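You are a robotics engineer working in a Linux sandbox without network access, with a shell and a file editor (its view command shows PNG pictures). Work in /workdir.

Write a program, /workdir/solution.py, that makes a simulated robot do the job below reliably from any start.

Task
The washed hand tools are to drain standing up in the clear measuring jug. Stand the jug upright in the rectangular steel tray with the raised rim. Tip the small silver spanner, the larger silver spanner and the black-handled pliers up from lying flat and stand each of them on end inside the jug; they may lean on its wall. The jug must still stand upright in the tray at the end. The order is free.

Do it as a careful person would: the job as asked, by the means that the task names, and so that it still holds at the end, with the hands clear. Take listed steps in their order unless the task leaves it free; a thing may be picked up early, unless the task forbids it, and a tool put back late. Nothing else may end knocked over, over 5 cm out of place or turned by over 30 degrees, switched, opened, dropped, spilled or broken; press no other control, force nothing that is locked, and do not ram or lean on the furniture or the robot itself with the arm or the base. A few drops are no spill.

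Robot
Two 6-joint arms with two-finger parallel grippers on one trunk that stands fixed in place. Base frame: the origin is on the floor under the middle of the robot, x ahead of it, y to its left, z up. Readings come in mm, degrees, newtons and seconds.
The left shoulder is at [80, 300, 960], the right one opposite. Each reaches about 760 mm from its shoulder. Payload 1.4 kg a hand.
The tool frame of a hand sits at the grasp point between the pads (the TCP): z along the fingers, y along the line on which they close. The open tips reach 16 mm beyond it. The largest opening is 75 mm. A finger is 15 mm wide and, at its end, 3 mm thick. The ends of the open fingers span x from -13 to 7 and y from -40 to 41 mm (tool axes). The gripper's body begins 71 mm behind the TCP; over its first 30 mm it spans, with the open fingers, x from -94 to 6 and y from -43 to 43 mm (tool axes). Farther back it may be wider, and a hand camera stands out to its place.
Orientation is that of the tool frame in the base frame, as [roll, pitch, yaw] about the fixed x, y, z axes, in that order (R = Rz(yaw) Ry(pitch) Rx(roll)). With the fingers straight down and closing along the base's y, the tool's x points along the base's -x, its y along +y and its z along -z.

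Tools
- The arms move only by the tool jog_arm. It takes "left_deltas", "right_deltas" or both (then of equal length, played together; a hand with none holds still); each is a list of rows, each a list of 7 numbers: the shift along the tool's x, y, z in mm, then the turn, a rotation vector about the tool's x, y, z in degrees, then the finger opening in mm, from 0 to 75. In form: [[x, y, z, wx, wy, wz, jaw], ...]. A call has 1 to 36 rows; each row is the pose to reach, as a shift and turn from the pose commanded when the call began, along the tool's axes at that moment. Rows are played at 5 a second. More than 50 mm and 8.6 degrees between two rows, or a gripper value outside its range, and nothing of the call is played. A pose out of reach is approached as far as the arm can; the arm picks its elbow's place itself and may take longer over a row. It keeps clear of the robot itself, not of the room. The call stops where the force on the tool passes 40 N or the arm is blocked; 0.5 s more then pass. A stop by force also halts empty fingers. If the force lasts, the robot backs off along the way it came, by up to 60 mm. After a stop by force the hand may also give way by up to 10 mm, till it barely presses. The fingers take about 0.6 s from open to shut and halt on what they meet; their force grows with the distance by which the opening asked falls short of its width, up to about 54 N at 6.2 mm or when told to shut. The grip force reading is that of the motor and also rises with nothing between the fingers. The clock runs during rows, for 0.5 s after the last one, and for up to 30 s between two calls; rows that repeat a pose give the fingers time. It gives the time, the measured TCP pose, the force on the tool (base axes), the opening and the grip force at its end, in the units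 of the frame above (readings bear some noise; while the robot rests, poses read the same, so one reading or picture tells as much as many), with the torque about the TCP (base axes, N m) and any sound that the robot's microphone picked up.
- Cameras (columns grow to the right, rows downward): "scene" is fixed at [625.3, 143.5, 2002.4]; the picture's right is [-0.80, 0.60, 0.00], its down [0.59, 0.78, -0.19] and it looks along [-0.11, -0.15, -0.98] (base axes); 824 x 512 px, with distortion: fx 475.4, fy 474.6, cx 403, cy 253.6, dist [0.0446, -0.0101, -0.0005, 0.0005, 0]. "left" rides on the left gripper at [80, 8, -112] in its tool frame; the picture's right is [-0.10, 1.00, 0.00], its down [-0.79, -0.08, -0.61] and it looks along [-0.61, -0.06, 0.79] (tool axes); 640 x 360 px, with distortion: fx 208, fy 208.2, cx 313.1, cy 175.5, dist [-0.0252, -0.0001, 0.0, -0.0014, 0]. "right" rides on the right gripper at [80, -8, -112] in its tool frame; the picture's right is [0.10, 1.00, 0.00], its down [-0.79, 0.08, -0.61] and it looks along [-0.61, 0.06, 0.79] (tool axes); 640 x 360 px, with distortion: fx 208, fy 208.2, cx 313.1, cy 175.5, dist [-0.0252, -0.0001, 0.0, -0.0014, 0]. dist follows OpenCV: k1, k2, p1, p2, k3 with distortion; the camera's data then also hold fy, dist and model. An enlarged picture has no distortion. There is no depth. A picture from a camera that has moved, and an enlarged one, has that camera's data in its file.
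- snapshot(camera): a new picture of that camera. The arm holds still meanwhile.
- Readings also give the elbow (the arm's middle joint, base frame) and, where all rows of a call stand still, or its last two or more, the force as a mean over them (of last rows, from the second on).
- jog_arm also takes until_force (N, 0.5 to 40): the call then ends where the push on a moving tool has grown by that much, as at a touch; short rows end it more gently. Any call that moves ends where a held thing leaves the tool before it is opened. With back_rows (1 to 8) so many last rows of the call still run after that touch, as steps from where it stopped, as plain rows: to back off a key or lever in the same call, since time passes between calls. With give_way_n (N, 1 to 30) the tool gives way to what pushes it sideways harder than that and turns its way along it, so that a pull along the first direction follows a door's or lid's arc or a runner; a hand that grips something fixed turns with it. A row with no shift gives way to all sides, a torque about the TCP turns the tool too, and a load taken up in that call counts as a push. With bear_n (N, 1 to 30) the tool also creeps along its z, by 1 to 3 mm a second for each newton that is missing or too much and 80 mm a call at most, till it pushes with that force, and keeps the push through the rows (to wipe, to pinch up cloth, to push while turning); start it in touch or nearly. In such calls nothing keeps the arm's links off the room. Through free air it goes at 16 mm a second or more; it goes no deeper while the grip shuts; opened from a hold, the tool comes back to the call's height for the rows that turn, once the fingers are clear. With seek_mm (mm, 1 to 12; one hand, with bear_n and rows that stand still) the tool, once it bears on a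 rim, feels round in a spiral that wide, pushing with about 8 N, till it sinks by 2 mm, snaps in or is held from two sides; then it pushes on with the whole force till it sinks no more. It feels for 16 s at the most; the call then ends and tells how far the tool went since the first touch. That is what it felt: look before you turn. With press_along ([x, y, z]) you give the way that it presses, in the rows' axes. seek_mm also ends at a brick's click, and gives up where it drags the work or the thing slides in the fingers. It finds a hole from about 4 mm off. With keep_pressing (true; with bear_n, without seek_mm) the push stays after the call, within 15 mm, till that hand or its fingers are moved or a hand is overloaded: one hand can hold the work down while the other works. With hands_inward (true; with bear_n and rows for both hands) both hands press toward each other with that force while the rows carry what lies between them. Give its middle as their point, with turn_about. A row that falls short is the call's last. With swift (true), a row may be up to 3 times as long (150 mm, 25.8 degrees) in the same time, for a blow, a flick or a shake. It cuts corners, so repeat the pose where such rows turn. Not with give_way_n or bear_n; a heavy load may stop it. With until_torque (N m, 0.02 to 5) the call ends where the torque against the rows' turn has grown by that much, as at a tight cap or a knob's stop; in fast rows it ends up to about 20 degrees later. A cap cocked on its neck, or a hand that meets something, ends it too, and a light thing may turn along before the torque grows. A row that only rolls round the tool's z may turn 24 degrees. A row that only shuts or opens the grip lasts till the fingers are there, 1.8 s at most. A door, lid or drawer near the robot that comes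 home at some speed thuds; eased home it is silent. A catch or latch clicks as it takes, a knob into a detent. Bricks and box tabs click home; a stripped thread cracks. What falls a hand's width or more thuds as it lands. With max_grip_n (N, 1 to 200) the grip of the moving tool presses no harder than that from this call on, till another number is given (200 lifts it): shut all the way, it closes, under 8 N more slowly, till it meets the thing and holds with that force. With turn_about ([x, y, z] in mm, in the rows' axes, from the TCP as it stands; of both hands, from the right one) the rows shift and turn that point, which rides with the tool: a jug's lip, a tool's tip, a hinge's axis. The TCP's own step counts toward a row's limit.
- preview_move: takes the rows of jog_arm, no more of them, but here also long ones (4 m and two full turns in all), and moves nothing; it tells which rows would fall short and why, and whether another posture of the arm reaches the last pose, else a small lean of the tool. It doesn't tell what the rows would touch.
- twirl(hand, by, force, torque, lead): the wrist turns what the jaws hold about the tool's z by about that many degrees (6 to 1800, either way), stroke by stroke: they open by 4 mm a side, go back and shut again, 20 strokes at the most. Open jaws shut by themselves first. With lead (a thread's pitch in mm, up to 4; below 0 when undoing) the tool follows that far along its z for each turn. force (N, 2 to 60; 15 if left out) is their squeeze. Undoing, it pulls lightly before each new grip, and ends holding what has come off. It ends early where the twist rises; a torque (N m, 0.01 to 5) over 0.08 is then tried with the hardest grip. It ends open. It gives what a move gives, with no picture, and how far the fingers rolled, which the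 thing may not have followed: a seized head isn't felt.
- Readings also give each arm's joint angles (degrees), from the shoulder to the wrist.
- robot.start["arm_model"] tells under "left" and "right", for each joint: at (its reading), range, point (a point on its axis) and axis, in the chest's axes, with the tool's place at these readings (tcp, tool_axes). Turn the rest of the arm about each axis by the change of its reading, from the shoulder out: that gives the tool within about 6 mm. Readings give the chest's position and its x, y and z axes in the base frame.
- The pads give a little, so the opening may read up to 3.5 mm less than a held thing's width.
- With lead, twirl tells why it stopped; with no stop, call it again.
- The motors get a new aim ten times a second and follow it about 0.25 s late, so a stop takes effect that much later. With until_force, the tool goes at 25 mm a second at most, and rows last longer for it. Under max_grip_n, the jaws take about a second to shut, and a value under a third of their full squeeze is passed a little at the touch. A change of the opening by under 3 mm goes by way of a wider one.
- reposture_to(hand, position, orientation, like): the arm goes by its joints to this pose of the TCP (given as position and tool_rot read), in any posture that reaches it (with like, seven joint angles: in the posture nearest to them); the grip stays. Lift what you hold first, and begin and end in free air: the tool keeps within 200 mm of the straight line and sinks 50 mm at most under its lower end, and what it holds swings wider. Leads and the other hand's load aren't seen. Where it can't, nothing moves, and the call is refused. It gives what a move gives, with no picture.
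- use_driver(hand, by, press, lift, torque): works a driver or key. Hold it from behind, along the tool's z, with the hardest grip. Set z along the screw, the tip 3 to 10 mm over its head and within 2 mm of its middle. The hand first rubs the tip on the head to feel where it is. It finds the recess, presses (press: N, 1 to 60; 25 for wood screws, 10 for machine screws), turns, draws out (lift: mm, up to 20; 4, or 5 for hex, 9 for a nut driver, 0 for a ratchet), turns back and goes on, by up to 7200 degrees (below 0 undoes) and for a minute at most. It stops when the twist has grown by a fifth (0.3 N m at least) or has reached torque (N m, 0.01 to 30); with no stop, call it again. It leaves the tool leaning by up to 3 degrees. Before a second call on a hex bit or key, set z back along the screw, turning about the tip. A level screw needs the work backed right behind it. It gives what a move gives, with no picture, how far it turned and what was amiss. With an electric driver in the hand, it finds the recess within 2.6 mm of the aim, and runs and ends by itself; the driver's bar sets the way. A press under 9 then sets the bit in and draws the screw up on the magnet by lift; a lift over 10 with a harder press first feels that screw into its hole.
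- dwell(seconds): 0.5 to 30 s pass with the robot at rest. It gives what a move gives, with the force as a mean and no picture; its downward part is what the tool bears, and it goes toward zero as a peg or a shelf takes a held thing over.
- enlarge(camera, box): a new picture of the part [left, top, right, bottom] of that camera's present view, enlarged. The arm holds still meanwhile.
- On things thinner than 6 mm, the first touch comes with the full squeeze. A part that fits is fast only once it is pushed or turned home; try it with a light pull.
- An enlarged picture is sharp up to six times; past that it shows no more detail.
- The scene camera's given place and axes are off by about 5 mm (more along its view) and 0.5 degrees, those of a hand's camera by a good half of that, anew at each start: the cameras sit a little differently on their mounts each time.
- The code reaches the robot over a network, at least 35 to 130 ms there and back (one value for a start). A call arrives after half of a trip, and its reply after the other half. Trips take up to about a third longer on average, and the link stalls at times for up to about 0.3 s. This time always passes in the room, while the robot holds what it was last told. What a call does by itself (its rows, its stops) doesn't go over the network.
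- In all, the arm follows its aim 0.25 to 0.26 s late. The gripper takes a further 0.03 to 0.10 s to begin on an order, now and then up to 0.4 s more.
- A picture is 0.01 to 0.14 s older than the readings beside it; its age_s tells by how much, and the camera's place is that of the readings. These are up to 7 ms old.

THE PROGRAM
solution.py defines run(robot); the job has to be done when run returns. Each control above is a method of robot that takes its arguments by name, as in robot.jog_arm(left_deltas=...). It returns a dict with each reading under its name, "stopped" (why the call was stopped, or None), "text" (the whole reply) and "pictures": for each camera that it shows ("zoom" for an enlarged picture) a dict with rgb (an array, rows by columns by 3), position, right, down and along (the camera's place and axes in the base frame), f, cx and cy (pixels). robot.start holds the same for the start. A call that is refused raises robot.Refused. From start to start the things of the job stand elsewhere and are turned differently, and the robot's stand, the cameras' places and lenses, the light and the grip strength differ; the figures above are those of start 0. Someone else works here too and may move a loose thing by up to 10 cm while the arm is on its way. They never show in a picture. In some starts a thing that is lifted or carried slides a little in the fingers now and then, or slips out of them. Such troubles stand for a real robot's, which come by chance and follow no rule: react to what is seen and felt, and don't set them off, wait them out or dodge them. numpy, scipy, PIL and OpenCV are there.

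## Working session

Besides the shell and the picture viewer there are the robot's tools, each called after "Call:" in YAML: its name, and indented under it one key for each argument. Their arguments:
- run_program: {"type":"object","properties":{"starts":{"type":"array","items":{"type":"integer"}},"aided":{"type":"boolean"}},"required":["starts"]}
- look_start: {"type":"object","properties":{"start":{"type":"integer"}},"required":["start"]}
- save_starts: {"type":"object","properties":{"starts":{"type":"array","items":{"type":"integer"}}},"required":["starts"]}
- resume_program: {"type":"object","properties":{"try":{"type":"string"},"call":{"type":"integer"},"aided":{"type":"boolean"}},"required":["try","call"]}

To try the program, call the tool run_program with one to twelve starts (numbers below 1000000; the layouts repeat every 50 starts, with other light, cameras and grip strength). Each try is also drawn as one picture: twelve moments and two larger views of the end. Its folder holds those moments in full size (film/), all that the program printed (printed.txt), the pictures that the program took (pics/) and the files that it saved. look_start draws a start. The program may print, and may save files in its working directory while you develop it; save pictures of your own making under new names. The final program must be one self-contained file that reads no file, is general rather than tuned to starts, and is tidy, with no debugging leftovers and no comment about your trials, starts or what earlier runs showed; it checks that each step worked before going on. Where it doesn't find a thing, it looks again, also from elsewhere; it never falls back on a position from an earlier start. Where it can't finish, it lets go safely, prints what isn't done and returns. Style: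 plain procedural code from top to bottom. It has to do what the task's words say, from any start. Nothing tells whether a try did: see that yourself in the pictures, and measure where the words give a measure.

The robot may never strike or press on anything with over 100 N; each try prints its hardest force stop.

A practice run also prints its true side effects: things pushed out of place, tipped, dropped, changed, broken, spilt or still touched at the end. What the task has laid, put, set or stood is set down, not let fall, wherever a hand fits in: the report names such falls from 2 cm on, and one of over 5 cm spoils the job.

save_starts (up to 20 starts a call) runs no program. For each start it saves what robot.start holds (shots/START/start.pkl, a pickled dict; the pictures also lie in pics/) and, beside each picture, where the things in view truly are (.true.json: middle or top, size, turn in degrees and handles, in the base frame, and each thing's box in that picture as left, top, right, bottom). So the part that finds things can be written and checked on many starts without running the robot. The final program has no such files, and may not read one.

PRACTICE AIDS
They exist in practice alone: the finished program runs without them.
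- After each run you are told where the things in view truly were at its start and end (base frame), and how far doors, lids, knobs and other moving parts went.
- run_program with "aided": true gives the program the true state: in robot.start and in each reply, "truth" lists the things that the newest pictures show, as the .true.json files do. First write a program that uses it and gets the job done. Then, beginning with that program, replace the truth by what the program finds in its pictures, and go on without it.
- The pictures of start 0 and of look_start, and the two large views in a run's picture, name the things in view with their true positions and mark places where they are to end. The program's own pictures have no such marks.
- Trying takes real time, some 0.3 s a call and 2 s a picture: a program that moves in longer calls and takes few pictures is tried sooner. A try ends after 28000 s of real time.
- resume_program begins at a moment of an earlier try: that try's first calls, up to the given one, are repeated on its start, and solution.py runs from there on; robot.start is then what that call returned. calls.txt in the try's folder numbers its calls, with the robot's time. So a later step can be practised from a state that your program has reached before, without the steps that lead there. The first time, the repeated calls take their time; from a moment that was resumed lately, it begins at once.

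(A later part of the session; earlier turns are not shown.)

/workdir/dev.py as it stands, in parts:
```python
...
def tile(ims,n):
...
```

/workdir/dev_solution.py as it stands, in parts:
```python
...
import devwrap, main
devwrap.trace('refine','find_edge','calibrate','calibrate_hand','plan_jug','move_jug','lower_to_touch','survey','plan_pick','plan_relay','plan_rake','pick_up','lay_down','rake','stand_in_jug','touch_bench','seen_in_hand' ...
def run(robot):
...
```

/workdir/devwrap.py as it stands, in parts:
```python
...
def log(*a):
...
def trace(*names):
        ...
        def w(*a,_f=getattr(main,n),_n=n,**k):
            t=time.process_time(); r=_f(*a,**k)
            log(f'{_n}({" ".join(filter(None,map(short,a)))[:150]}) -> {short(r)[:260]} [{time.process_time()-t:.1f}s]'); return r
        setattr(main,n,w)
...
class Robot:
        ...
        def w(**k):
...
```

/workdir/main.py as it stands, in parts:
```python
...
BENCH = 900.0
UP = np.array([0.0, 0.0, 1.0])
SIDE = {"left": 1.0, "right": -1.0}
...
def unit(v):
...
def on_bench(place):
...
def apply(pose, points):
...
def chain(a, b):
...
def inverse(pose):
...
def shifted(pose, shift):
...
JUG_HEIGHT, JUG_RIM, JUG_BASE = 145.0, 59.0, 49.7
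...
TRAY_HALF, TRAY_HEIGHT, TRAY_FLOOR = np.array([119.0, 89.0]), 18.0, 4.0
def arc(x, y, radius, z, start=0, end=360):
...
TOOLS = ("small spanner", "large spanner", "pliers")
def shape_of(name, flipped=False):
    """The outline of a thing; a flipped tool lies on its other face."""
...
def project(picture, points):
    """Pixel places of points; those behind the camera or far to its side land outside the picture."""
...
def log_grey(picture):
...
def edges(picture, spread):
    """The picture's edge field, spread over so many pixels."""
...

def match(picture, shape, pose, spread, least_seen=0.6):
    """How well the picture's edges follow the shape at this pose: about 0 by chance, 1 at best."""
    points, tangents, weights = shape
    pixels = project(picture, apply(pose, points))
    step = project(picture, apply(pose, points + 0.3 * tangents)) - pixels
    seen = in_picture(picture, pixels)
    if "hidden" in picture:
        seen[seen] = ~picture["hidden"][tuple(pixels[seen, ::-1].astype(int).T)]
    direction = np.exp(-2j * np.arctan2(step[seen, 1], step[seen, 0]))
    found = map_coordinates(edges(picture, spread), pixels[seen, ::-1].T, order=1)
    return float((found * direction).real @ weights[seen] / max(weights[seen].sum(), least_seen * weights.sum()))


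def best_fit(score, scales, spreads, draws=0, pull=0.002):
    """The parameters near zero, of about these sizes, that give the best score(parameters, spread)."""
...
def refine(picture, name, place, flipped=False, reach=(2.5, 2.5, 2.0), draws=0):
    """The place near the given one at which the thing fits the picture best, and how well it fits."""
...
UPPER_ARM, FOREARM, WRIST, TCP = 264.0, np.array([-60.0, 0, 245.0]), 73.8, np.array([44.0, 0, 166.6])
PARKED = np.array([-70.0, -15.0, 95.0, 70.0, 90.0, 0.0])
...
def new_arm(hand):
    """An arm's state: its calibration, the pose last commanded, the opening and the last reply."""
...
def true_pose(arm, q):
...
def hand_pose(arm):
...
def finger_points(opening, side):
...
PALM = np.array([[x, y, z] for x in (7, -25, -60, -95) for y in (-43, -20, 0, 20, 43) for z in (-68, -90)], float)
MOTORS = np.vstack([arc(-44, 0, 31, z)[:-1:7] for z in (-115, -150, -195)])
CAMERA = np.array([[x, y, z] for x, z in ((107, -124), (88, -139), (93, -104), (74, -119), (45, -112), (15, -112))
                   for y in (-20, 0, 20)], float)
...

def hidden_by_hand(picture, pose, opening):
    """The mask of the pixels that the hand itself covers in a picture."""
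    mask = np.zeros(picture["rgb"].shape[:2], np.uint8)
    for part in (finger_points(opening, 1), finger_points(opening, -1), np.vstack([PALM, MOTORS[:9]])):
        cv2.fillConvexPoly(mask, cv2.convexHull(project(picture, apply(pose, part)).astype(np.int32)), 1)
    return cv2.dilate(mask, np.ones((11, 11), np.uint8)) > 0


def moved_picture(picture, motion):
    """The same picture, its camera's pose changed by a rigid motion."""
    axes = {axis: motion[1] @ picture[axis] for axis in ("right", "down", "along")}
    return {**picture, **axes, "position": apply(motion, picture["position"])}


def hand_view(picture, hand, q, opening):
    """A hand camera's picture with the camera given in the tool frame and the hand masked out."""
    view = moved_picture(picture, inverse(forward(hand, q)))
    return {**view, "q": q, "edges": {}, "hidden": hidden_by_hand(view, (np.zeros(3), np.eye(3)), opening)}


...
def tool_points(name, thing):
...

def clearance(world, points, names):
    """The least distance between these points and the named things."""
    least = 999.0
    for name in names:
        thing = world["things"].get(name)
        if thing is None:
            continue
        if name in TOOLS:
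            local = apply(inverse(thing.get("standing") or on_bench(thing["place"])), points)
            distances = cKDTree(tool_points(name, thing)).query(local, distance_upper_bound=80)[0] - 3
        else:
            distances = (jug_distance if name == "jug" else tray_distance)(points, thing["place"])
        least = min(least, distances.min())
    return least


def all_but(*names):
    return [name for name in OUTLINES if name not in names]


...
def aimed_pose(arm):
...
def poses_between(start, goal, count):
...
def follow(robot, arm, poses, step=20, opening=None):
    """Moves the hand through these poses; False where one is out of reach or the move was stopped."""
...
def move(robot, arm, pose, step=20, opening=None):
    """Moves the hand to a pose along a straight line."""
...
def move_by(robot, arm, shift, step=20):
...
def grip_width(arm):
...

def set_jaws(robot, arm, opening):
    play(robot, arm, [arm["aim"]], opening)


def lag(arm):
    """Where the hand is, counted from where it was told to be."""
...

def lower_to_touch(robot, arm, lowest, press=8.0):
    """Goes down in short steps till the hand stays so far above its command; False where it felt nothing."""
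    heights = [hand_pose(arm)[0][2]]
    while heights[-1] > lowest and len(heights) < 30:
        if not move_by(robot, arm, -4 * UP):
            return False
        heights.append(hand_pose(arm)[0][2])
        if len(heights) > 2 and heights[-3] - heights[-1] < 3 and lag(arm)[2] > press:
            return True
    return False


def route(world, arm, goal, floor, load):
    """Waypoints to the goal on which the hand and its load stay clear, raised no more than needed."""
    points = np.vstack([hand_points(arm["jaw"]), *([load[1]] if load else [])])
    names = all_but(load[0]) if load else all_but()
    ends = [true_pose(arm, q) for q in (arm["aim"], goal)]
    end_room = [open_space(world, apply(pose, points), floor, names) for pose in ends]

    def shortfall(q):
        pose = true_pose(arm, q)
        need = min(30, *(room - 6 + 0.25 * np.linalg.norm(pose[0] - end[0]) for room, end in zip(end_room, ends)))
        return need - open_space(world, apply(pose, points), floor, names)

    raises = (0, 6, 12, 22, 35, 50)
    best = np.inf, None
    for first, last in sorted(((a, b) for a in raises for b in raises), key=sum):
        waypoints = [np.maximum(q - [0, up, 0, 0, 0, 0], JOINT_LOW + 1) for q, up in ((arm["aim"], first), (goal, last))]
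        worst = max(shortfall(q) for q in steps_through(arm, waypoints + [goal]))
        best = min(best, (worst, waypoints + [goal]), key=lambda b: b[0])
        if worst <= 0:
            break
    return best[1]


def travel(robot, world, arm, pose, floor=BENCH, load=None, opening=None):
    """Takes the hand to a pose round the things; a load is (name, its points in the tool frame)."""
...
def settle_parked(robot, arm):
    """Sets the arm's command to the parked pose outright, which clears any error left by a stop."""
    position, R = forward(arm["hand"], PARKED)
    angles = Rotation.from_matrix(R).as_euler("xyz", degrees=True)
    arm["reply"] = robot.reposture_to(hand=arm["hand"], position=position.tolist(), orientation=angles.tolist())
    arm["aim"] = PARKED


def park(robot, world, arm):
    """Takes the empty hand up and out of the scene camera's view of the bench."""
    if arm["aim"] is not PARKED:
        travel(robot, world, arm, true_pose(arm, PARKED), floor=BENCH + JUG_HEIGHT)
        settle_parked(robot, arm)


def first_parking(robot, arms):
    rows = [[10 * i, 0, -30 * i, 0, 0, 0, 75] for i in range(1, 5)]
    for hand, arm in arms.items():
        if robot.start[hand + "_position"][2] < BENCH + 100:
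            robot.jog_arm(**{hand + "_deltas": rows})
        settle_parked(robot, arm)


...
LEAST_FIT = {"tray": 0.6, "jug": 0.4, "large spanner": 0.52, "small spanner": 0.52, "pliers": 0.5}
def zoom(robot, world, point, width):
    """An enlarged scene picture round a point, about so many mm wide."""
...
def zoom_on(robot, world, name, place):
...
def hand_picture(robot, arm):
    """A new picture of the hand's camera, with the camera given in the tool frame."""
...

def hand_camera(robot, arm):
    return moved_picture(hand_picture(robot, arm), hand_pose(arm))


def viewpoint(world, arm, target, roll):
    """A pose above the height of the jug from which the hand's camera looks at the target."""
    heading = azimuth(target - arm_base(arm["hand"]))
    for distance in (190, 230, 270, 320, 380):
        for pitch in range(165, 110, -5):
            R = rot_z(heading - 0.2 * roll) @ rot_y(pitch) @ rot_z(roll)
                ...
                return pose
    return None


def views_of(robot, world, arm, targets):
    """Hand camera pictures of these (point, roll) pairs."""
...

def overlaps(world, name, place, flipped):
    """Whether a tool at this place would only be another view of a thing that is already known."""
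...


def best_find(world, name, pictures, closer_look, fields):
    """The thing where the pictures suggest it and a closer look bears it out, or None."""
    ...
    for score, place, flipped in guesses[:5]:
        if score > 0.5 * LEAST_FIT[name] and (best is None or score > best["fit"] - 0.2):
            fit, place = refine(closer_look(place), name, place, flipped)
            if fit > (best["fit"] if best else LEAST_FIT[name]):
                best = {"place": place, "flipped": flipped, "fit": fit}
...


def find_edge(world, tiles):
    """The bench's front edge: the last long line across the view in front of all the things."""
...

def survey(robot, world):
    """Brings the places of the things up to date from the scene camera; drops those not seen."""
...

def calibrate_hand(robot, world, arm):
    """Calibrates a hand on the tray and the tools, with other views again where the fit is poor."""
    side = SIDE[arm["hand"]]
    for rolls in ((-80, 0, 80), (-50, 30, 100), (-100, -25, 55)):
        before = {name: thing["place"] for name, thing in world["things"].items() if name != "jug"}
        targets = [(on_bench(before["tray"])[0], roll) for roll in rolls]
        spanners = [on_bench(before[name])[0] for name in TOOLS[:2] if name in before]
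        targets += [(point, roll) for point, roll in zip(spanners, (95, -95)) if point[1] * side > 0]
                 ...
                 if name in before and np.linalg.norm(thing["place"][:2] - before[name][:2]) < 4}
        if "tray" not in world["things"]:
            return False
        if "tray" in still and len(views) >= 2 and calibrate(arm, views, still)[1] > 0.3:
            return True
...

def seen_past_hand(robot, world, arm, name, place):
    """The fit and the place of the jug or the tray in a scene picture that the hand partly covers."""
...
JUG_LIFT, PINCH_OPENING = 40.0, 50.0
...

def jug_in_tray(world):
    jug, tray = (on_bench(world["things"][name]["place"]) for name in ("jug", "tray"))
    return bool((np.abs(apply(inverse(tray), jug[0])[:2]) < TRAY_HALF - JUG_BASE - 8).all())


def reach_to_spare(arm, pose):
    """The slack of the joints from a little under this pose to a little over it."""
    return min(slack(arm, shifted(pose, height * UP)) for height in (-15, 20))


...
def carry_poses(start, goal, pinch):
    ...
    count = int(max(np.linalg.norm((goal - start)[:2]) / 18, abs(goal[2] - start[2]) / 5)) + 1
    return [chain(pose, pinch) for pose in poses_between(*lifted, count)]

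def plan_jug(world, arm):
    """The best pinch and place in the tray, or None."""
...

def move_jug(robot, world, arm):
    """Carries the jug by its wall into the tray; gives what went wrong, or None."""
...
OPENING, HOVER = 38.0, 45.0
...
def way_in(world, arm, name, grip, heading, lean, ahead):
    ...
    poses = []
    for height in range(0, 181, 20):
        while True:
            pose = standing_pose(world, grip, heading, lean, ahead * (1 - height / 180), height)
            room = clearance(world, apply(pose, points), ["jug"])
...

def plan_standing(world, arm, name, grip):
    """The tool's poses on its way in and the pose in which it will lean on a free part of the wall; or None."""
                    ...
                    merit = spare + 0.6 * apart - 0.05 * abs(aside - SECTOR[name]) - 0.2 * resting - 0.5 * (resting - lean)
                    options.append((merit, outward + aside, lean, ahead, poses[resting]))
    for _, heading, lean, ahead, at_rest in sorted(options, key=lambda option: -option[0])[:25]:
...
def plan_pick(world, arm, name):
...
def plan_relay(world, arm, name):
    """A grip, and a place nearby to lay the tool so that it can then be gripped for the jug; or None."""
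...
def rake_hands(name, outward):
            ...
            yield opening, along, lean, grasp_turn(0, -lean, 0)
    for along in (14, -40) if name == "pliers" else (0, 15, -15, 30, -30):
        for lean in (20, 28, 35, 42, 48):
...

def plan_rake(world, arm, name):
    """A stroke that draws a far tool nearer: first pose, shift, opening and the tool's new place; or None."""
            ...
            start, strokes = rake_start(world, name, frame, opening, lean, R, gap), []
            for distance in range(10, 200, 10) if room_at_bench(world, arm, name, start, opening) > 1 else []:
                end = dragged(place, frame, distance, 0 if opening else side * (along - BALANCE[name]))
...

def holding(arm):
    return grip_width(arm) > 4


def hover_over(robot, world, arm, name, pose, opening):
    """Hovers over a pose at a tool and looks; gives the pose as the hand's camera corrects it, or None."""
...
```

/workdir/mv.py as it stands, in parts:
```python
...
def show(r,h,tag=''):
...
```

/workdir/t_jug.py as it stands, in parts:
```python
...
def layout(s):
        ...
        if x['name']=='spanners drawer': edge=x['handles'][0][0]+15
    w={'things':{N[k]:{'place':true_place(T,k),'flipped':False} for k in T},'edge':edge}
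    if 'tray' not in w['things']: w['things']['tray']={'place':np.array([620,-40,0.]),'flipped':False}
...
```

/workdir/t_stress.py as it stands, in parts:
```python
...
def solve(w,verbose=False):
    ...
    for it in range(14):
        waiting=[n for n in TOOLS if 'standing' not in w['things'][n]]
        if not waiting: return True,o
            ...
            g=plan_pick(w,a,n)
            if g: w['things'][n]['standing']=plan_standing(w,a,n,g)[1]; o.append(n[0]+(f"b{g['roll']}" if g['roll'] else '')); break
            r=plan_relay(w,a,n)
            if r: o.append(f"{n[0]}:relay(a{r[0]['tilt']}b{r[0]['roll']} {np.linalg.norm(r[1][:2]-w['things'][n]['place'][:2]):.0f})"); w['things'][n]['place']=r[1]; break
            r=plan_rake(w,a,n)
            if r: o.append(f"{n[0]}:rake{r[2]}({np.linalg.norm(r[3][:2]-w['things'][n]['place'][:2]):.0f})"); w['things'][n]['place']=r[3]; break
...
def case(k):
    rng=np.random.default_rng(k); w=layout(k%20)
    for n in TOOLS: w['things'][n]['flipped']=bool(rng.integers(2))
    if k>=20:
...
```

View /workdir/pics/a.png

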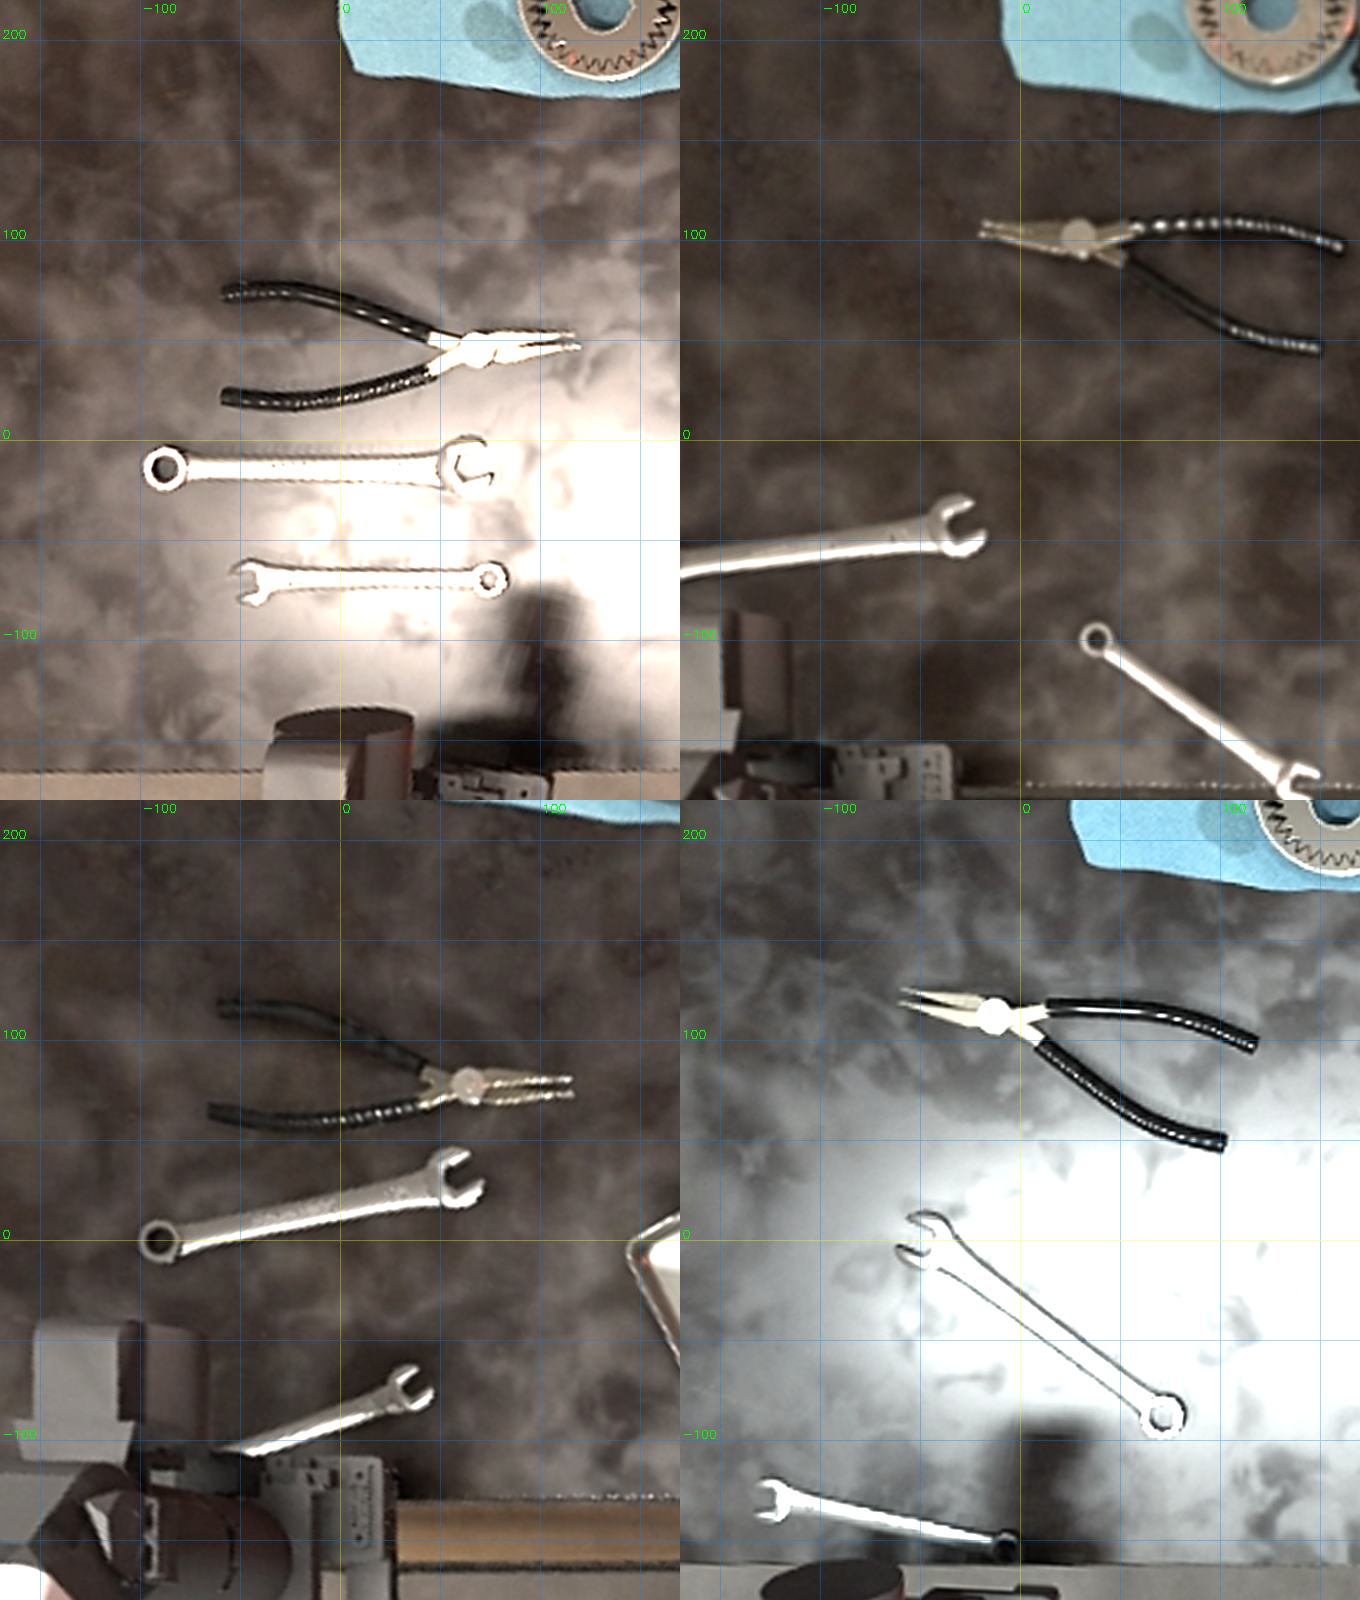

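```bash
cd /workdir; python3 -c "
from dev import *
ims=[cv2.imread(f'runs/{r}/pics/{n}_zoom.png') for r,n in (('012_start16','096'),('012_start16','131'),('012_start16','257'),('012_start10','205'))]
cv2.imwrite('pics/a.png',cv2.resize(tile(ims,2),None,fx=.75,fy=.75,interpolation=cv2.INTER_AREA))
"
```

```text
(no output)
```

View /workdir/pics/a.png

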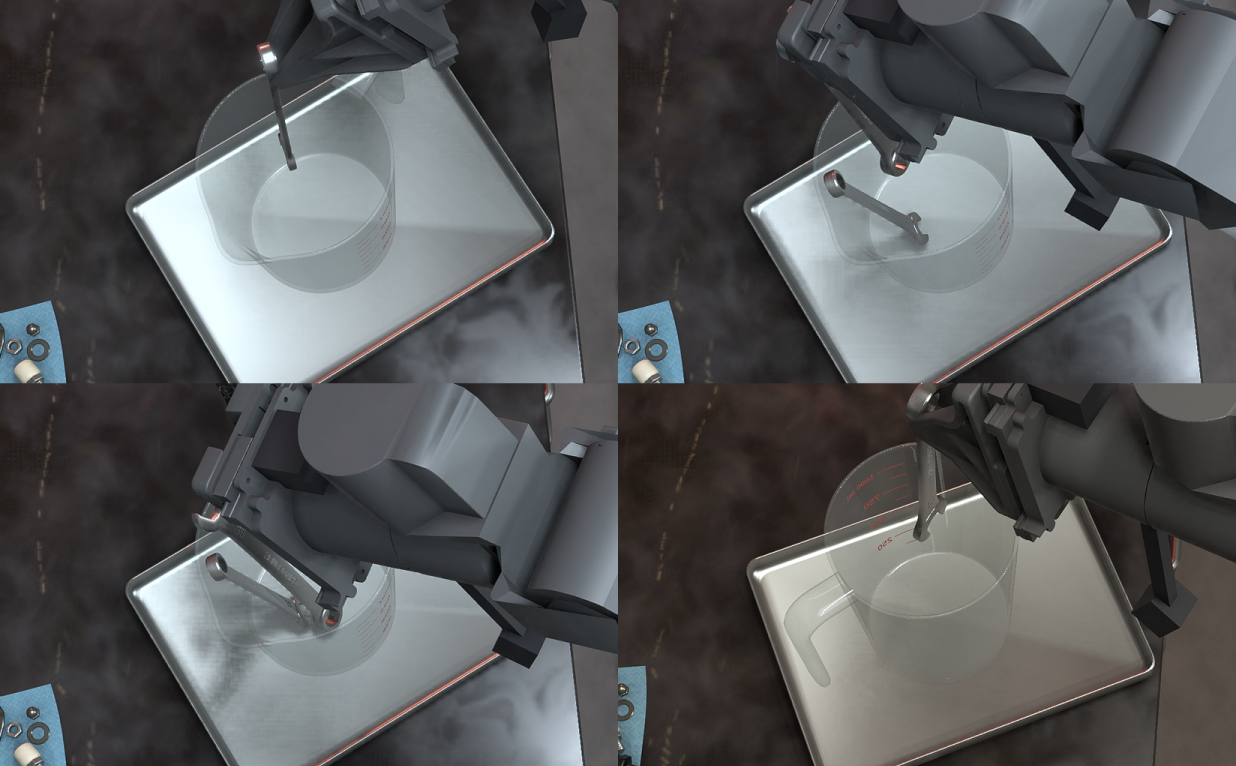

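```bash
cd /workdir; python3 - <<'E'
def sub(f,a,b,n=1):
    s=open(f).read(); assert a in s,(f,a); open(f,'w').write(s.replace(a,b) if n==0 else s.replace(a,b,n))
def between(f,a,b,new):
    s=open(f).read(); i=s.index(a); j=s.index(b,i) if b else len(s); open(f,'w').write(s[:i]+new+s[j:])

# p2
sub('src/p2.py','def match(picture, shape, pose, spread, least_seen=0.6):','def match(picture, shape, pose, spread):')
sub('src/p2.py','''    return float((found * direction).real @ weights[seen] / max(weights[seen].sum(), least_seen * weights.sum()))''',
'''    least_seen = picture.get("least seen", 0.6) * weights.sum()
    return float((found * direction).real @ weights[seen] / max(weights[seen].sum(), least_seen))''')

# p3
between('src/p3.py','def hidden_by_hand','def moved_picture','''def covered(picture, bodies):
    """The mask of the pixels that these convex bodies, each given by points, cover in a picture."""
    mask = np.zeros(picture["rgb"].shape[:2], np.uint8)
    for points in bodies:
        cv2.fillConvexPoly(mask, cv2.convexHull(project(picture, points).astype(np.int32)), 1)
    return cv2.dilate(mask, np.ones((11, 11), np.uint8)) > 0


def gripper_bodies(opening):
    return [finger_points(opening, 1), finger_points(opening, -1), np.vstack([PALM, MOTORS[:9]])]


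''')
sub('src/p3.py','hidden_by_hand(view, (np.zeros(3), np.eye(3)), opening)','covered(view, gripper_bodies(opening))')

# p4
between('src/p4.py','def clearance','def all_but','''def clearance(world, points, names):
    """The least distance between these points and the named things."""
    things, least = world["things"], 999.0
    for name in names:
        if name in TOOLS and name in things:
            least = min(least, tool_distance(points, name, things[name], on_bench(things[name]["place"])))
        elif name in world["standing"] and "jug" in things:
            thing = world["standing"][name]
            least = min(least, tool_distance(points, name, thing, chain(on_bench(things["jug"]["place"]), thing["pose"])))
        elif name in things:
            least = min(least, (jug_distance if name == "jug" else tray_distance)(points, things[name]["place"]).min())
    return least


''')
sub('src/p4.py','def clearance(','''def tool_distance(points, name, thing, pose):
    return cKDTree(tool_points(name, thing)).query(apply(inverse(pose), points), distance_upper_bound=80)[0].min() - 3


def clearance(''')
sub('src/p4.py','def set_jaws','''def holding(arm):
    return arm["jaw"] == 0 and grip_width(arm) > 2.5


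def set_jaws''')
between('src/p4.py','def lower_to_touch','def route','''def lower_to_touch(robot, arm, lowest, press):
    """Goes down in short steps till the hand stays so far above its command; False where it felt nothing."""
    heights = [hand_pose(arm)[0][2]]
    while heights[-1] > lowest and lag(arm)[2] < press + 12 and move_by(robot, arm, -4 * UP):
        heights.append(hand_pose(arm)[0][2])
        if len(heights) > 2 and heights[-3] - heights[-1] < 3 and lag(arm)[2] > press:
            return True
    return lag(arm)[2] >= press + 12


def let_go(robot, arm):
    """Sets down whatever the hand still holds, right where it is, and lifts the hand off it."""
    if holding(arm):
        lower_to_touch(robot, arm, BENCH, 6)
        set_jaws(robot, arm, 40)
        move_by(robot, arm, 65 * UP, 12)


''')
sub('src/p4.py','need = min(30, *(','need = min(45 if load else 30, *(')
sub('src/p4.py','''    arm["reply"] = robot.reposture_to(hand=arm["hand"], position=position.tolist(), orientation=angles.tolist())
''','''    arm["reply"] = robot.reposture_to(hand=arm["hand"], position=position.tolist(), orientation=angles.tolist())
''')
between('src/p4.py','def park(','def first_parking','''def park(robot, world, arm, load=None):
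    """Takes the hand up and out of the scene camera's view of the bench."""
    if arm["aim"] is not PARKED:
        travel(robot, world, arm, true_pose(arm, PARKED), BENCH if load else BENCH + JUG_HEIGHT, load)
        settle_parked(robot, arm)


''')

# p5
between('src/p5.py','def overlaps','def best_find','''def least_fit(world, name):
    """The fit at which a thing counts as found; tools standing in the jug hide some of its edges."""
    return LEAST_FIT[name] - (0.035 * len(world["standing"]) if name == "jug" else 0)


def overlaps(world, name, place, flipped):
    """Whether a tool at this place would only be another view of a thing that is already known."""
    if name not in TOOLS:
        return False
    things, points = world["things"], apply(on_bench(place), shape_of(name, flipped)[0][::8])
    if "jug" in things and np.linalg.norm(points[:, :2] - things["jug"]["place"][:2], axis=1).min() < JUG_BASE - 12:
        return True
    others = [other for other in TOOLS if other != name and other in things]
    return np.mean([clearance(world, point[None], others) < 3 for point in points]) > 0.5


''')
sub('src/p5.py','score > 0.5 * LEAST_FIT[name]','score > 0.5 * least_fit(world, name)')
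sub('src/p5.py','best["fit"] if best else LEAST_FIT[name]','best["fit"] if best else least_fit(world, name)')
between('src/p5.py','def survey','def calibrate_hand','''def missing(world):
    return [name for name in LEAST_FIT if name not in world["things"] and name not in world["standing"]]


def survey(robot, world):
    """Brings the places of the things up to date from the scene camera; drops those not seen."""
    things, tiles, fields = world["things"], [], {}
    for name, thing in list(things.items()):
        picture = zoom_on(robot, world, name, thing["place"])
        fit, place = refine(picture, name, thing["place"], thing["flipped"], (5, 5, 4), 300)
        unmoved = np.abs(place - thing["place"]).max() < 2
        if fit > (0.75 if unmoved else 1) * max(least_fit(world, name), thing["fit"] - 0.1 if name in TOOLS else 0):
            thing["place"] = place
        else:
            del things[name]
    for name in missing(world):
        tiles = tiles or [zoom(robot, world, np.array([560, y, BENCH]), 820) for y in (-400, -130, 130, 400)]
        found = best_find(world, name, tiles, lambda place: zoom_on(robot, world, name, place), fields)
        if found:
            things[name] = found
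    if tiles and things and not world["edge seen"]:
        world["edge"], world["edge seen"] = find_edge(world, tiles), True


def look_around(robot, world, arms):
    """Looks through the hands' cameras for the things that the scene camera does not show."""
    for hand, arm in arms.items():
        if missing(world):
            spots = [(110, 440), (240, 380), (110, 260), (240, 190), (90, 40), (230, 10)]
            targets = [(np.array([world["edge"] + x, SIDE[hand] * y, BENCH]), 0) for x, y in spots]
            pictures = [moved_picture(view, true_pose(arm, view["q"])) for view in views_of(robot, world, arm, targets)]
            for name in missing(world):
                finds = [best_find(world, name, [picture], lambda place: picture, {}) for picture in pictures]
                if any(finds):
                    world["things"][name] = max(filter(None, finds), key=lambda found: found["fit"])


''')
between('src/p5.py','def seen_past_hand',None,'''def doubted_before(thing):
    """Notes a doubt about a thing's place; True where an earlier doubt has proved groundless."""
    thing["doubts"] = thing.get("doubts", 0) + 1
    return thing["doubts"] > 1


def still_there(robot, world, arm, name):
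    """Whether the scene camera, looking past the arm, shows the jug or the tray where it was."""
    thing, pose = world["things"][name], hand_pose(arm)
    wrist = apply(pose, -TCP) + arc(0, 0, 55, 0)
    elbow = np.array(arm["reply"][arm["hand"] + "_elbow"]) + arc(0, 0, 55, 0)
    bodies = [apply(pose, body) for body in (*gripper_bodies(arm["jaw"]), MOTORS, CAMERA)] + [np.vstack([wrist, elbow])]
    picture = zoom_on(robot, world, name, thing["place"])
    picture.update({"hidden": covered(picture, bodies), "least seen": 0.3})
    fit, place = refine(picture, name, thing["place"], reach=(1, 1, 1))
    return fit > 0.6 * least_fit(world, name) or doubted_before(thing)


def seen_from_hand(robot, arm, name, thing):
    """The fit and the pose of a lying tool as the hand's camera sees it, at whatever height."""
    picture, shape = moved_picture(hand_picture(robot, arm), hand_pose(arm)), shape_of(name, thing["flipped"])

    def pose(x):
        return shifted(on_bench(thing["place"] + x[:3]), x[3] * UP)

    x, fit = best_fit(lambda x, spread: match(picture, shape, pose(x), spread), (5, 5, 1.5, 6), (4, 2, 1), 600)
    return fit, pose(x)


def change_in_jug(before, after, place):
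    """The area of the jug, in square mm, that looks different in two pictures of the same view."""
    inside = covered(before, [apply(on_bench(place), np.vstack([arc(0, 0, JUG_BASE, 0), arc(0, 0, JUG_RIM, JUG_HEIGHT)]))])
    changed = np.abs(cv2.GaussianBlur(log_grey(after) - log_grey(before), (0, 0), 2)) > 0.15
    return (changed & inside).sum() * (np.linalg.norm(on_bench(place)[0] - before["position"]) / before["f"]) ** 2


''')
between('src/p5.py','def hand_camera','def viewpoint','')

# p6
between('src/p6.py','def jug_in_tray','def reach_to_spare','''def jug_in_tray(world):
    things = world["things"]
    if "jug" not in things or "tray" not in things:
        return False
    middle = apply(inverse(on_bench(things["tray"]["place"])), on_bench(things["jug"]["place"])[0])
    return bool((np.abs(middle[:2]) < TRAY_HALF - JUG_BASE - 12).all())


''')
between('src/p6.py','def move_jug',None,'''def carry_jug(robot, world, arm, pinch, goal):
    """Sets the pinched jug down in the tray or else back in its place; gives what went wrong, or None."""
    jug, trouble = world["things"]["jug"], None
    grasped = hand_pose(arm)[0][2]
    move_by(robot, arm, JUG_LIFT * UP, 10)
    if holding(arm):
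        move_by(robot, arm, (grasped + JUG_LIFT - hand_pose(arm)[0][2]) * UP, 10)
    lead = aimed_pose(arm)[0][2] - BENCH - pinch[0][2] - JUG_LIFT
    way = [shifted(pose, lead * UP) for pose in carry_poses(jug["place"], goal, pinch)]
    arrived = holding(arm) and follow(robot, arm, way[1:])
    if holding(arm) and not (arrived and still_there(robot, world, arm, "tray")):
        trouble = "the tray is no longer where it was seen" if arrived else "the jug met something"
        passed = np.argmin([np.linalg.norm(pose[0] - aimed_pose(arm)[0]) for pose in way])
        follow(robot, arm, way[passed::-1])
    if holding(arm):
        move_by(robot, arm, (grasped + 14 - hand_pose(arm)[0][2]) * UP, 6)
        lower_to_touch(robot, arm, grasped - 15, 5)
    if not holding(arm):
        return "the jug slipped out of the fingers"
    jug["place"] = jug["place"] if trouble else goal
    return trouble


def move_jug(robot, world, arm, pinch, goal):
    """Takes the jug by its wall into the tray; gives what went wrong, or None."""
    grasp = chain(on_bench(world["things"]["jug"]["place"]), pinch)
    if not travel(robot, world, arm, shifted(grasp, 65 * UP), BENCH + JUG_HEIGHT, opening=PINCH_OPENING):
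        return "the hand did not get to the jug"
    if not still_there(robot, world, arm, "jug"):
        return "the jug is no longer where it was seen"
    if move(robot, arm, grasp, 12) and lag(arm)[2] < 13:
        set_jaws(robot, arm, 0)
    trouble = carry_jug(robot, world, arm, pinch, goal) if holding(arm) else "the fingers missed the jug's wall"
    set_jaws(robot, arm, 30)
    move_by(robot, arm, 65 * UP, 12)
    return trouble


''')
sub('src/p6.py','return [chain(pose, pinch) for pose in poses_between(*lifted, count)]','return [chain(pose, pinch) for pose in [lifted[0], *poses_between(*lifted, count)]]')

# p7
sub('src/p7.py','(0, 15, -15, 30, -30):','(0, 15, -15, 30, -30, 50, -50, 68, -68):')
sub('src/p7.py','range(0, 181, 20)','range(0, 196, 15)')
sub('src/p7.py','height / 180','height / 195')
sub('src/p7.py','def plan_standing(world, arm, name, grip):','def plan_standing(world, arm, name, grip, snags=()):')
sub('src/p7.py','''                    options.append((merit, outward''','''                    for snag in snags:
                        merit += 0.3 * min(60, np.linalg.norm(tool - apply(snag, points), axis=1)[[0, -1]].sum())
                    options.append((merit, outward''')
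E
cat > src/p8.py <<'E'
# ---------------------------------------------------------------- handling the tools

def hover_over(robot, world, arm, name, pose, opening):
    """Hovers over a pose at a tool and looks; gives the pose as the hand's camera corrects it, or None."""
    thing = world["things"][name]
    if not travel(robot, world, arm, shifted(pose, HOVER * UP), opening=opening):
        return None
    fit, seen = seen_from_hand(robot, arm, name, thing)
    if fit > 0.42:
        return chain(seen, chain(inverse(on_bench(thing["place"])), pose))
    return pose if doubted_before(thing) else None


def touch_bench(robot, arm, pose):
    """Brings the fingertips down onto the bench at this pose and presses lightly."""
    if not move(robot, arm, shifted(pose, 16 * UP), 8):
        return False
    move_by(robot, arm, -lag(arm) * [1, 1, 0])
    return lower_to_touch(robot, arm, pose[0][2] - 22, 11)


def pick_up(robot, world, arm, name, grip):
    """Takes a tool off the bench, and notes the bench's height as felt; gives what went wrong, or None."""
    planned = chain(on_bench(world["things"][name]["place"]), grip["pose"])
    pose = hover_over(robot, world, arm, name, planned, OPENING)
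    if pose is None:
        return f"the {name} is no longer where it was seen"
    if touch_bench(robot, arm, pose):
        for opening in (26, 18) if grip["roll"] else ():
            move(robot, arm, shifted(aimed_pose(arm), -abs(grip["roll"]) / 10 * UP), opening=opening)
        set_jaws(robot, arm, 0)
    if not holding(arm):
        move(robot, arm, shifted(pose, HOVER * UP), 10, OPENING)
        return f"the fingers missed the {name}"
    arm["shift"] = arm["shift"] + (planned[0][2] - hand_pose(arm)[0][2]) * UP
    move_by(robot, arm, 55 * UP, 8)
    return None if holding(arm) else f"the {name} slipped out of the fingers"


def load_of(world, name, grip):
    return name, apply(inverse(grip["pose"]), tool_points(name, world["things"][name]))


def lay_down(robot, world, arm, name, grip, place):
    """Lays the held tool on the bench; gives what went wrong, or None."""
    pose = chain(on_bench(place), grip["pose"])
    if not travel(robot, world, arm, shifted(pose, 40 * UP), load=load_of(world, name, grip)):
        return f"the {name} did not get to its place"
    touch_bench(robot, arm, pose)
    if not holding(arm):
        return f"the {name} slipped out of the fingers"
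    world["things"][name]["place"] = place
    move_by(robot, arm, 6 * UP)
    set_jaws(robot, arm, 30)
    move(robot, arm, shifted(pose, HOVER * UP), 10)
    return None


def rake(robot, world, arm, name, start, shift, opening, end):
    """Draws a tool toward the robot; gives what went wrong, or None."""
    start = hover_over(robot, world, arm, name, start, opening)
    if start is None:
        return f"the {name} is no longer where it was seen"
    touched = touch_bench(robot, arm, start)
    if touched and move_by(robot, arm, (lag(arm)[2] - 6) * UP) and move_by(robot, arm, shift, 8):
        move_by(robot, arm, -lag(arm) * [1, 1, 0], 8)
        world["things"][name]["place"] = end
    move_by(robot, arm, HOVER * UP + lag(arm) - 8 * unit(shift), 10)
    return None if touched else f"the fingers did not get behind the {name}"


def lower_into_jug(robot, arm, path):
    """Lowers the held tool along a path till it touches; gives how far above the path's end it stopped."""
    if all(follow(robot, arm, [pose], 8) and lag(arm)[2] < 13 for pose in path[1:-1]):
        move(robot, arm, shifted(path[-1], 10 * UP - lag(arm) * [1, 1, 0]), 6)
        lower_to_touch(robot, arm, path[-1][0][2] - 30, 7)
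    return hand_pose(arm)[0][2] - path[-1][0][2]


def stand_in_jug(robot, world, arm, name, grip):
    """Stands the held tool on the jug's floor and lets go, or else lays it back; gives what went wrong, or None."""
    thing, load, snags = world["things"][name], load_of(world, name, grip), []
    for _ in range(6):
        plan = jug_in_tray(world) and plan_standing(world, arm, name, grip, snags)
        if not plan or not holding(arm):
            break
        poses, at_rest = plan
        path = [chain(pose, grip["pose"]) for pose in poses]
        thing["pose"] = chain(inverse(on_bench(world["things"]["jug"]["place"])), at_rest)
        if not travel(robot, world, arm, path[0], load=load):
            continue
        if not still_there(robot, world, arm, "jug"):
            park(robot, world, arm, load)
            survey(robot, world, ["tray", "jug"])
            continue
        short = lower_into_jug(robot, arm, path)
        if holding(arm) and short < 16 + 7 * len(snags):
            set_jaws(robot, arm, grip_width(arm) + 14)
            move_by(robot, arm, -28 * aimed_pose(arm)[1][:, 2], 6)
            move_by(robot, arm, 80 * UP, 12)
            return None
        snags.append(poses[-1])
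        follow(robot, arm, [pose for pose in path[::-1] if pose[0][2] > hand_pose(arm)[0][2]] or path[:1], 10)
    if not holding(arm):
        return f"the {name} slipped out of the fingers"
    return lay_down(robot, world, arm, name, grip, thing["place"]) or f"the {name} found no room in the jug"


def put_in_jug(robot, world, arm, name, grip):
    """Takes a tool from the bench to the jug and sees that it is there; gives what went wrong, or None."""
    thing, jug = world["things"][name], world["things"]["jug"]["place"]
    before = zoom_on(robot, world, "jug", jug)
    trouble = pick_up(robot, world, arm, name, grip)
    if trouble:
        return trouble
    trouble = stand_in_jug(robot, world, arm, name, grip)
    let_go(robot, arm)
    park(robot, world, arm)
    if trouble:
        survey(robot, world)
    if not trouble or name not in world["things"]:
        if change_in_jug(before, zoom_on(robot, world, "jug", jug), jug) < 100:
            return trouble or f"the {name} is not seen in the jug"
        world["things"].pop(name, None)
        world["standing"][name] = thing
    return trouble


E
cat > src/p9.py <<'E'
# ---------------------------------------------------------------- the job

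MOST_STEPS = 30


def nearer_first(arms, thing):
    return sorted(arms.values(), key=lambda arm: -SIDE[arm["hand"]] * thing["place"][1])


def jug_step(robot, world, arms):
    """Takes the jug to the tray; gives whether an arm could try, and what went wrong."""
    if "jug" in world["things"] and "tray" in world["things"]:
        for arm in nearer_first(arms, world["things"]["jug"]):
            plan = plan_jug(world, arm)
            if plan:
                return True, move_jug(robot, world, arm, *plan)
    return False, "the jug or the tray is not seen or is out of reach"


def tool_step(robot, world, arms):
    """Stands a tool in the jug or moves it to a better place for that; gives what jug_step gives."""
    lying = [name for name in TOOLS if name in world["things"]]
    for crowded in (False, True):
        for rank in range(len(arms)):
            for name in lying:
                arm = nearer_first(arms, world["things"][name])[rank]
                ignored = set(lying) - {name} if crowded else ()
                view = {**world, "things": {key: thing for key, thing in world["things"].items() if key not in ignored}}
                if grip := plan_pick(view, arm, name):
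                    return True, put_in_jug(robot, world, arm, name, grip)
                if relay := plan_relay(view, arm, name):
                    return True, pick_up(robot, world, arm, name, relay[0]) or lay_down(robot, world, arm, name, *relay)
                if stroke := plan_rake(view, arm, name, 50 if crowded else 190):
                    return True, rake(robot, world, arm, name, *stroke)
    return False, "the remaining tools are not seen or are out of reach"


def not_done(world):
    open_points = [] if jug_in_tray(world) else ["the jug does not stand in the tray"]
    return open_points + [f"the {name} does not stand in the jug" for name in TOOLS if name not in world["standing"]]


def do_job(robot, world, arms):
    first_parking(robot, arms)
    survey(robot, world)
    look_around(robot, world, arms)
    for arm in arms.values():
        if not calibrate_hand(robot, world, arm):
            print(f"The {arm['hand']} hand's place is known only roughly.")
    idle = 0
    for _ in range(MOST_STEPS):
        if not not_done(world) or idle > 1:
            return
        tried, trouble = (tool_step if jug_in_tray(world) else jug_step)(robot, world, arms)
        idle = 0 if tried else idle + 1
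        if trouble:
            print(f"Looking again: {trouble}.")
        for arm in arms.values():
            let_go(robot, arm)
            park(robot, world, arm)
        survey(robot, world)
        if not tried or not jug_in_tray(world):
            look_around(robot, world, arms)


def run(robot):
    world = {"scene": robot.start["pictures"]["scene"], "things": {}, "standing": {}, "edge": 370.0, "edge seen": False}
    arms = {hand: new_arm(hand) for hand in ("right", "left")}
    try:
        do_job(robot, world, arms)
    except robot.Refused as refusal:
        print(f"A move was refused: {refusal}")
        for arm in arms.values():
            let_go(robot, arm)
    for point in not_done(world):
        print(f"Not done: {point}.")
    if not not_done(world):
        print("The jug stands in the tray with all three tools in it.")
E
python3 - <<'E'
def sub(f,a,b):
    s=open(f).read(); assert a in s,(f,a); open(f,'w').write(s.replace(a,b,1))
import os; os.chdir('/workdir')
sub('src/p7.py','def plan_rake(world, arm, name):','def plan_rake(world, arm, name, longest):')
sub('src/p7.py','range(10, 200, 10) if room','range(10, longest + 1, 10) if room')
sub('src/p5.py','def survey(robot, world):','def survey(robot, world, names=tuple(LEAST_FIT)):')
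sub('src/p5.py','for name, thing in list(things.items()):\n        picture','for name, thing in [item for item in things.items() if item[0] in names]:\n        picture')
sub('src/p5.py','''    for name in missing(world):
        tiles =''','''    for name in [name for name in missing(world) if name in names]:
        tiles =''')
sub('src/p5.py','''    for rolls in ((-80, 0, 80), (-50, 30, 100), (-100, -25, 55)):
''','''    for rolls in ((-80, 0, 80), (-50, 30, 100), (-100, -25, 55)):
        if "tray" not in world["things"]:
            break
''')
sub('src/p5.py','''        if "tray" not in world["things"]:
            return False
        if "tray" in still''','''        if "tray" in still''')
sub('t_jug.py',"'edge':edge}","'edge':edge,'standing':{}}")
s=open('t_stress.py').read()
s=s.replace("if 'standing' not in w['things'][n]","if n in w['things']").replace("plan_rake(w,a,n)","plan_rake(w,a,n,190)")
s=s.replace("w['things'][n]['standing']=plan_standing(w,a,n,g)[1];","P=plan_standing(w,a,n,g)[1]; w['standing'][n]=w['things'].pop(n); w['standing'][n]['pose']=chain(inverse(on_bench(w['things']['jug']['place'])),P);")
s=s.replace("=bool(rng.integers(2))","=bool(rng.integers(2)) and n!='pliers'")
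open('t_stress.py','w').write(s)
s=open('dev_solution.py').read()
s=s.replace("'seen_in_hand'","'seen_from_hand','still_there','change_in_jug','lower_into_jug','put_in_jug','look_around','carry_jug','best_find'")
open('dev_solution.py','w').write(s)
sub('devwrap.py',"            log(f'{_n}(","            if _n=='calibrate': log('CAL',a[0]['hand'],a[0]['offsets'],a[0]['shift'],short(r)); return r\n            log(f'{_n}(")
E
sh build.sh; cp dev_solution.py solution.py; python3 -m pyflakes main.py 2>/dev/null; python3 --version; python3 t_stress.py 0 20
```

```text
Python 3.13.15
0 True s l p:relay(a-30b10 29) pb10 1s
1 True s l:relay(a0b0 30) l pb-10 1s
2 True s l p 1s
3 True s:relay(a20b0 53) s l:rake75(80) l p:rake0(39) pb-20 3s
4 True s l:relay(a20b0 36) l pb-10 1s
5 True s:relay(a10b0 30) s l pb-10 2s
6 True s l p:relay(a-20b0 87) p 1s
7 True s l p:relay(a20b20 73) pb-10 1s
8 True s l:rake0(60) l p:rake0(137) pb10 1s
9 True s:rake75(70) s l:rake0(27) l p:rake0(137) pb10 2s
10 True s l:rake75(140) l p:rake0(176) pb-10 1s
11 True s l:relay(a20b0 25) l pb10 2s
12 True s l:relay(a-30b0 93) l p:relay(a20b-20 41) pb10 2s
13 True s:relay(a0b0 9) s l p 1s
14 True s:relay(a0b0 8) s l pb-20 1s
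15 True s l:relay(a0b0 6) l pb20 1s
16 True s l p:relay(a20b0 29) pb10 1s
17 True s l pb10 1s
18 True s l:relay(a20b0 33) l pb-20 1s
19 True s:relay(a20b0 23) s l p:rake0(186) pb-10 1s
```

Call:
run_program:
  starts: [9,19,14]
  aided: true

```text
start 9: the program ran to its end; ended at 500 s after 342 calls; force stops 0; side effects: none; picture: runs/015_start9/film.png
truly, at the start (base frame, mm): measuring jug middle [543.0, -331.0, 972.0], turned -68.0 degrees; drying tray top [652.0, 22.0, 901.0], turned 110.0 degrees; spanner middle [573.0, 326.0, 903.0], turned 91.0 degrees; oil jug top [538.0, -317.0, 904.0], turned -68.0 degrees; spanner middle [630.0, 350.0, 904.0], turned -90.0 degrees; circlip pliers middle [704.0, 311.0, 905.0], turned -85.0 degrees; pliers handle middle [672.0, 327.0, 906.0], turned to -0.0 degrees (shut 0.0, open 14.0); drying tray middle [652.0, 22.0, 909.0], turned 110.0 degrees; spanners drawer middle [660.0, -300.0, 740.0], slid to 0.0 (shut 0.0, open 400.0); bearings drawer middle [660.0, -300.0, 624.0], slid to 0.0 (shut 0.0, open 400.0)
truly, at the end (base frame, mm): measuring jug middle [670.0, 1.0, 976.0], turned -59.0 degrees; spanner middle [648.0, 3.0, 970.0], turned 19.0 degrees; oil jug top [662.0, 13.0, 908.0], turned -59.0 degrees; spanner middle [683.0, 13.0, 984.0], turned -67.0 degrees; circlip pliers middle [660.0, 6.0, 988.0], turned 153.0 degrees
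truly, parts that move: pliers handle turns from 0 (shut) to 14 (open) degrees: -0 at the start, -0 to -0 on the way, -0 at the end; spanners drawer slides from 0 (shut) to 400 (open) mm: 0 at the start, 0 to 0 on the way, 0 at the end; bearings drawer slides from 0 (shut) to 400 (open) mm: 0 at the start, 0 to 0 on the way, 0 at the end; bolted input shaft turns from 0 (shut) to 360 (open) degrees: 0 at the start, 0 to 0 on the way, 0 at the end; bolt shank slides from 0 (shut) to 63 (open) mm: 0 at the start, 0 to 0 on the way, 0 at the end; inner mounting bolt turns from 0 (shut) to 14283 (open) degrees: 0 at the start, 0 to 0 on the way, 0 at the end
Looking again: the small spanner is no longer where it was seen.
The jug stands in the tray with all three tools in it.

start 19: the program ran to its end; ended at 482 s after 318 calls; force stops 0; side effects: none; picture: runs/015_start19/film.png
truly, at the start (base frame, mm): measuring jug middle [591.0, -380.0, 972.0], turned -30.0 degrees; drying tray top [587.0, -60.0, 901.0], turned -31.0 degrees; spanner middle [498.0, 332.0, 903.0], turned 79.0 degrees; oil jug top [578.0, -373.0, 904.0], turned -30.0 degrees; spanner middle [597.0, 254.0, 904.0], turned 54.0 degrees; circlip pliers middle [726.0, 241.0, 905.0], turned 78.0 degrees; pliers handle middle [752.0, 217.0, 906.0], turned to -0.0 degrees (shut 0.0, open 14.0); drying tray middle [587.0, -60.0, 909.0], turned -31.0 degrees; spanners drawer middle [660.0, -400.0, 740.0], slid to 0.0 (shut 0.0, open 400.0); inspection cover middle [600.0, 660.0, 904.0], turned -90.0 degrees
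truly, at the end (base frame, mm): measuring jug middle [598.0, -68.0, 976.0], turned -25.0 degrees; spanner middle [588.0, -87.0, 974.0], turned 71.0 degrees; spanner middle [589.0, -80.0, 987.0], turned 112.0 degrees; circlip pliers middle [579.0, -71.0, 986.0], turned -15.0 degrees
truly, parts that move: pliers handle turns from 0 (shut) to 14 (open) degrees: -0 at the start, -0 to 11.2 on the way, 0.6 at the end; spanners drawer slides from 0 (shut) to 400 (open) mm: 0 at the start, 0 to 0 on the way, 0 at the end; bolted input shaft turns from 0 (shut) to 360 (open) degrees: 0 at the start, 0 to 0 on the way, 0 at the end; bearings drawer slides from 0 (shut) to 400 (open) mm: 0 at the start, 0 to 0 on the way, 0 at the end
Looking again: the small spanner found no room in the jug.
Looking again: the pliers found no room in the jug.
The jug stands in the tray with all three tools in it.

start 14: the program ran to its end; ended at 376 s after 231 calls; force stops 0; side effects: none; picture: runs/015_start14/film.png
truly, at the start (base frame, mm): measuring jug middle [497.0, -353.0, 972.0], turned -34.0 degrees; drying tray top [471.0, 28.0, 901.0], turned -11.0 degrees; spanner middle [430.0, 352.0, 903.0], turned -160.0 degrees; spanner middle [537.0, 257.0, 904.0], turned -87.0 degrees; circlip pliers middle [606.0, 307.0, 905.0], turned 96.0 degrees; drying tray middle [471.0, 28.0, 909.0], turned -11.0 degrees; spanners drawer middle [560.0, -400.0, 740.0], slid to 0.0 (shut 0.0, open 400.0); pliers handle middle [638.0, 292.0, 906.0], turned to -0.0 degrees (shut 0.0, open 14.0); steel tongs middle [516.0, -736.0, 908.0], turned -90.0 degrees; bearings drawer middle [560.0, -400.0, 624.0], slid to 0.0 (shut 0.0, open 400.0); inspection cover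 middle [500.0, 660.0, 904.0], turned -90.0 degrees
truly, at the end (base frame, mm): measuring jug middle [488.0, 20.0, 976.0], turned -42.0 degrees; drying tray top [471.0, 28.0, 901.0], turned -11.0 degrees; spanner middle [481.0, 31.0, 962.0], turned -5.0 degrees; oil jug top [477.0, 30.0, 908.0], turned -42.0 degrees; spanner middle [464.0, 31.0, 979.0], turned -55.0 degrees; circlip pliers middle [481.0, 26.0, 986.0], turned 134.0 degrees; inspection cover middle [500.0, 660.0, 904.0], turned -90.0 degrees
truly, parts that move: spanners drawer slides from 0 (shut) to 400 (open) mm: 0 at the start, 0 to 0 on the way, 0 at the end; pliers handle turns from 0 (shut) to 14 (open) degrees: -0 at the start, -0 to 0.5 on the way, 0.5 at the end; bearings drawer slides from 0 (shut) to 400 (open) mm: 0 at the start, 0 to 0 on the way, 0 at the end; bolted input shaft turns from 0 (shut) to 360 (open) degrees: 0 at the start, 0 to 0 on the way, 0 at the end
The jug stands in the tray with all three tools in it.
```

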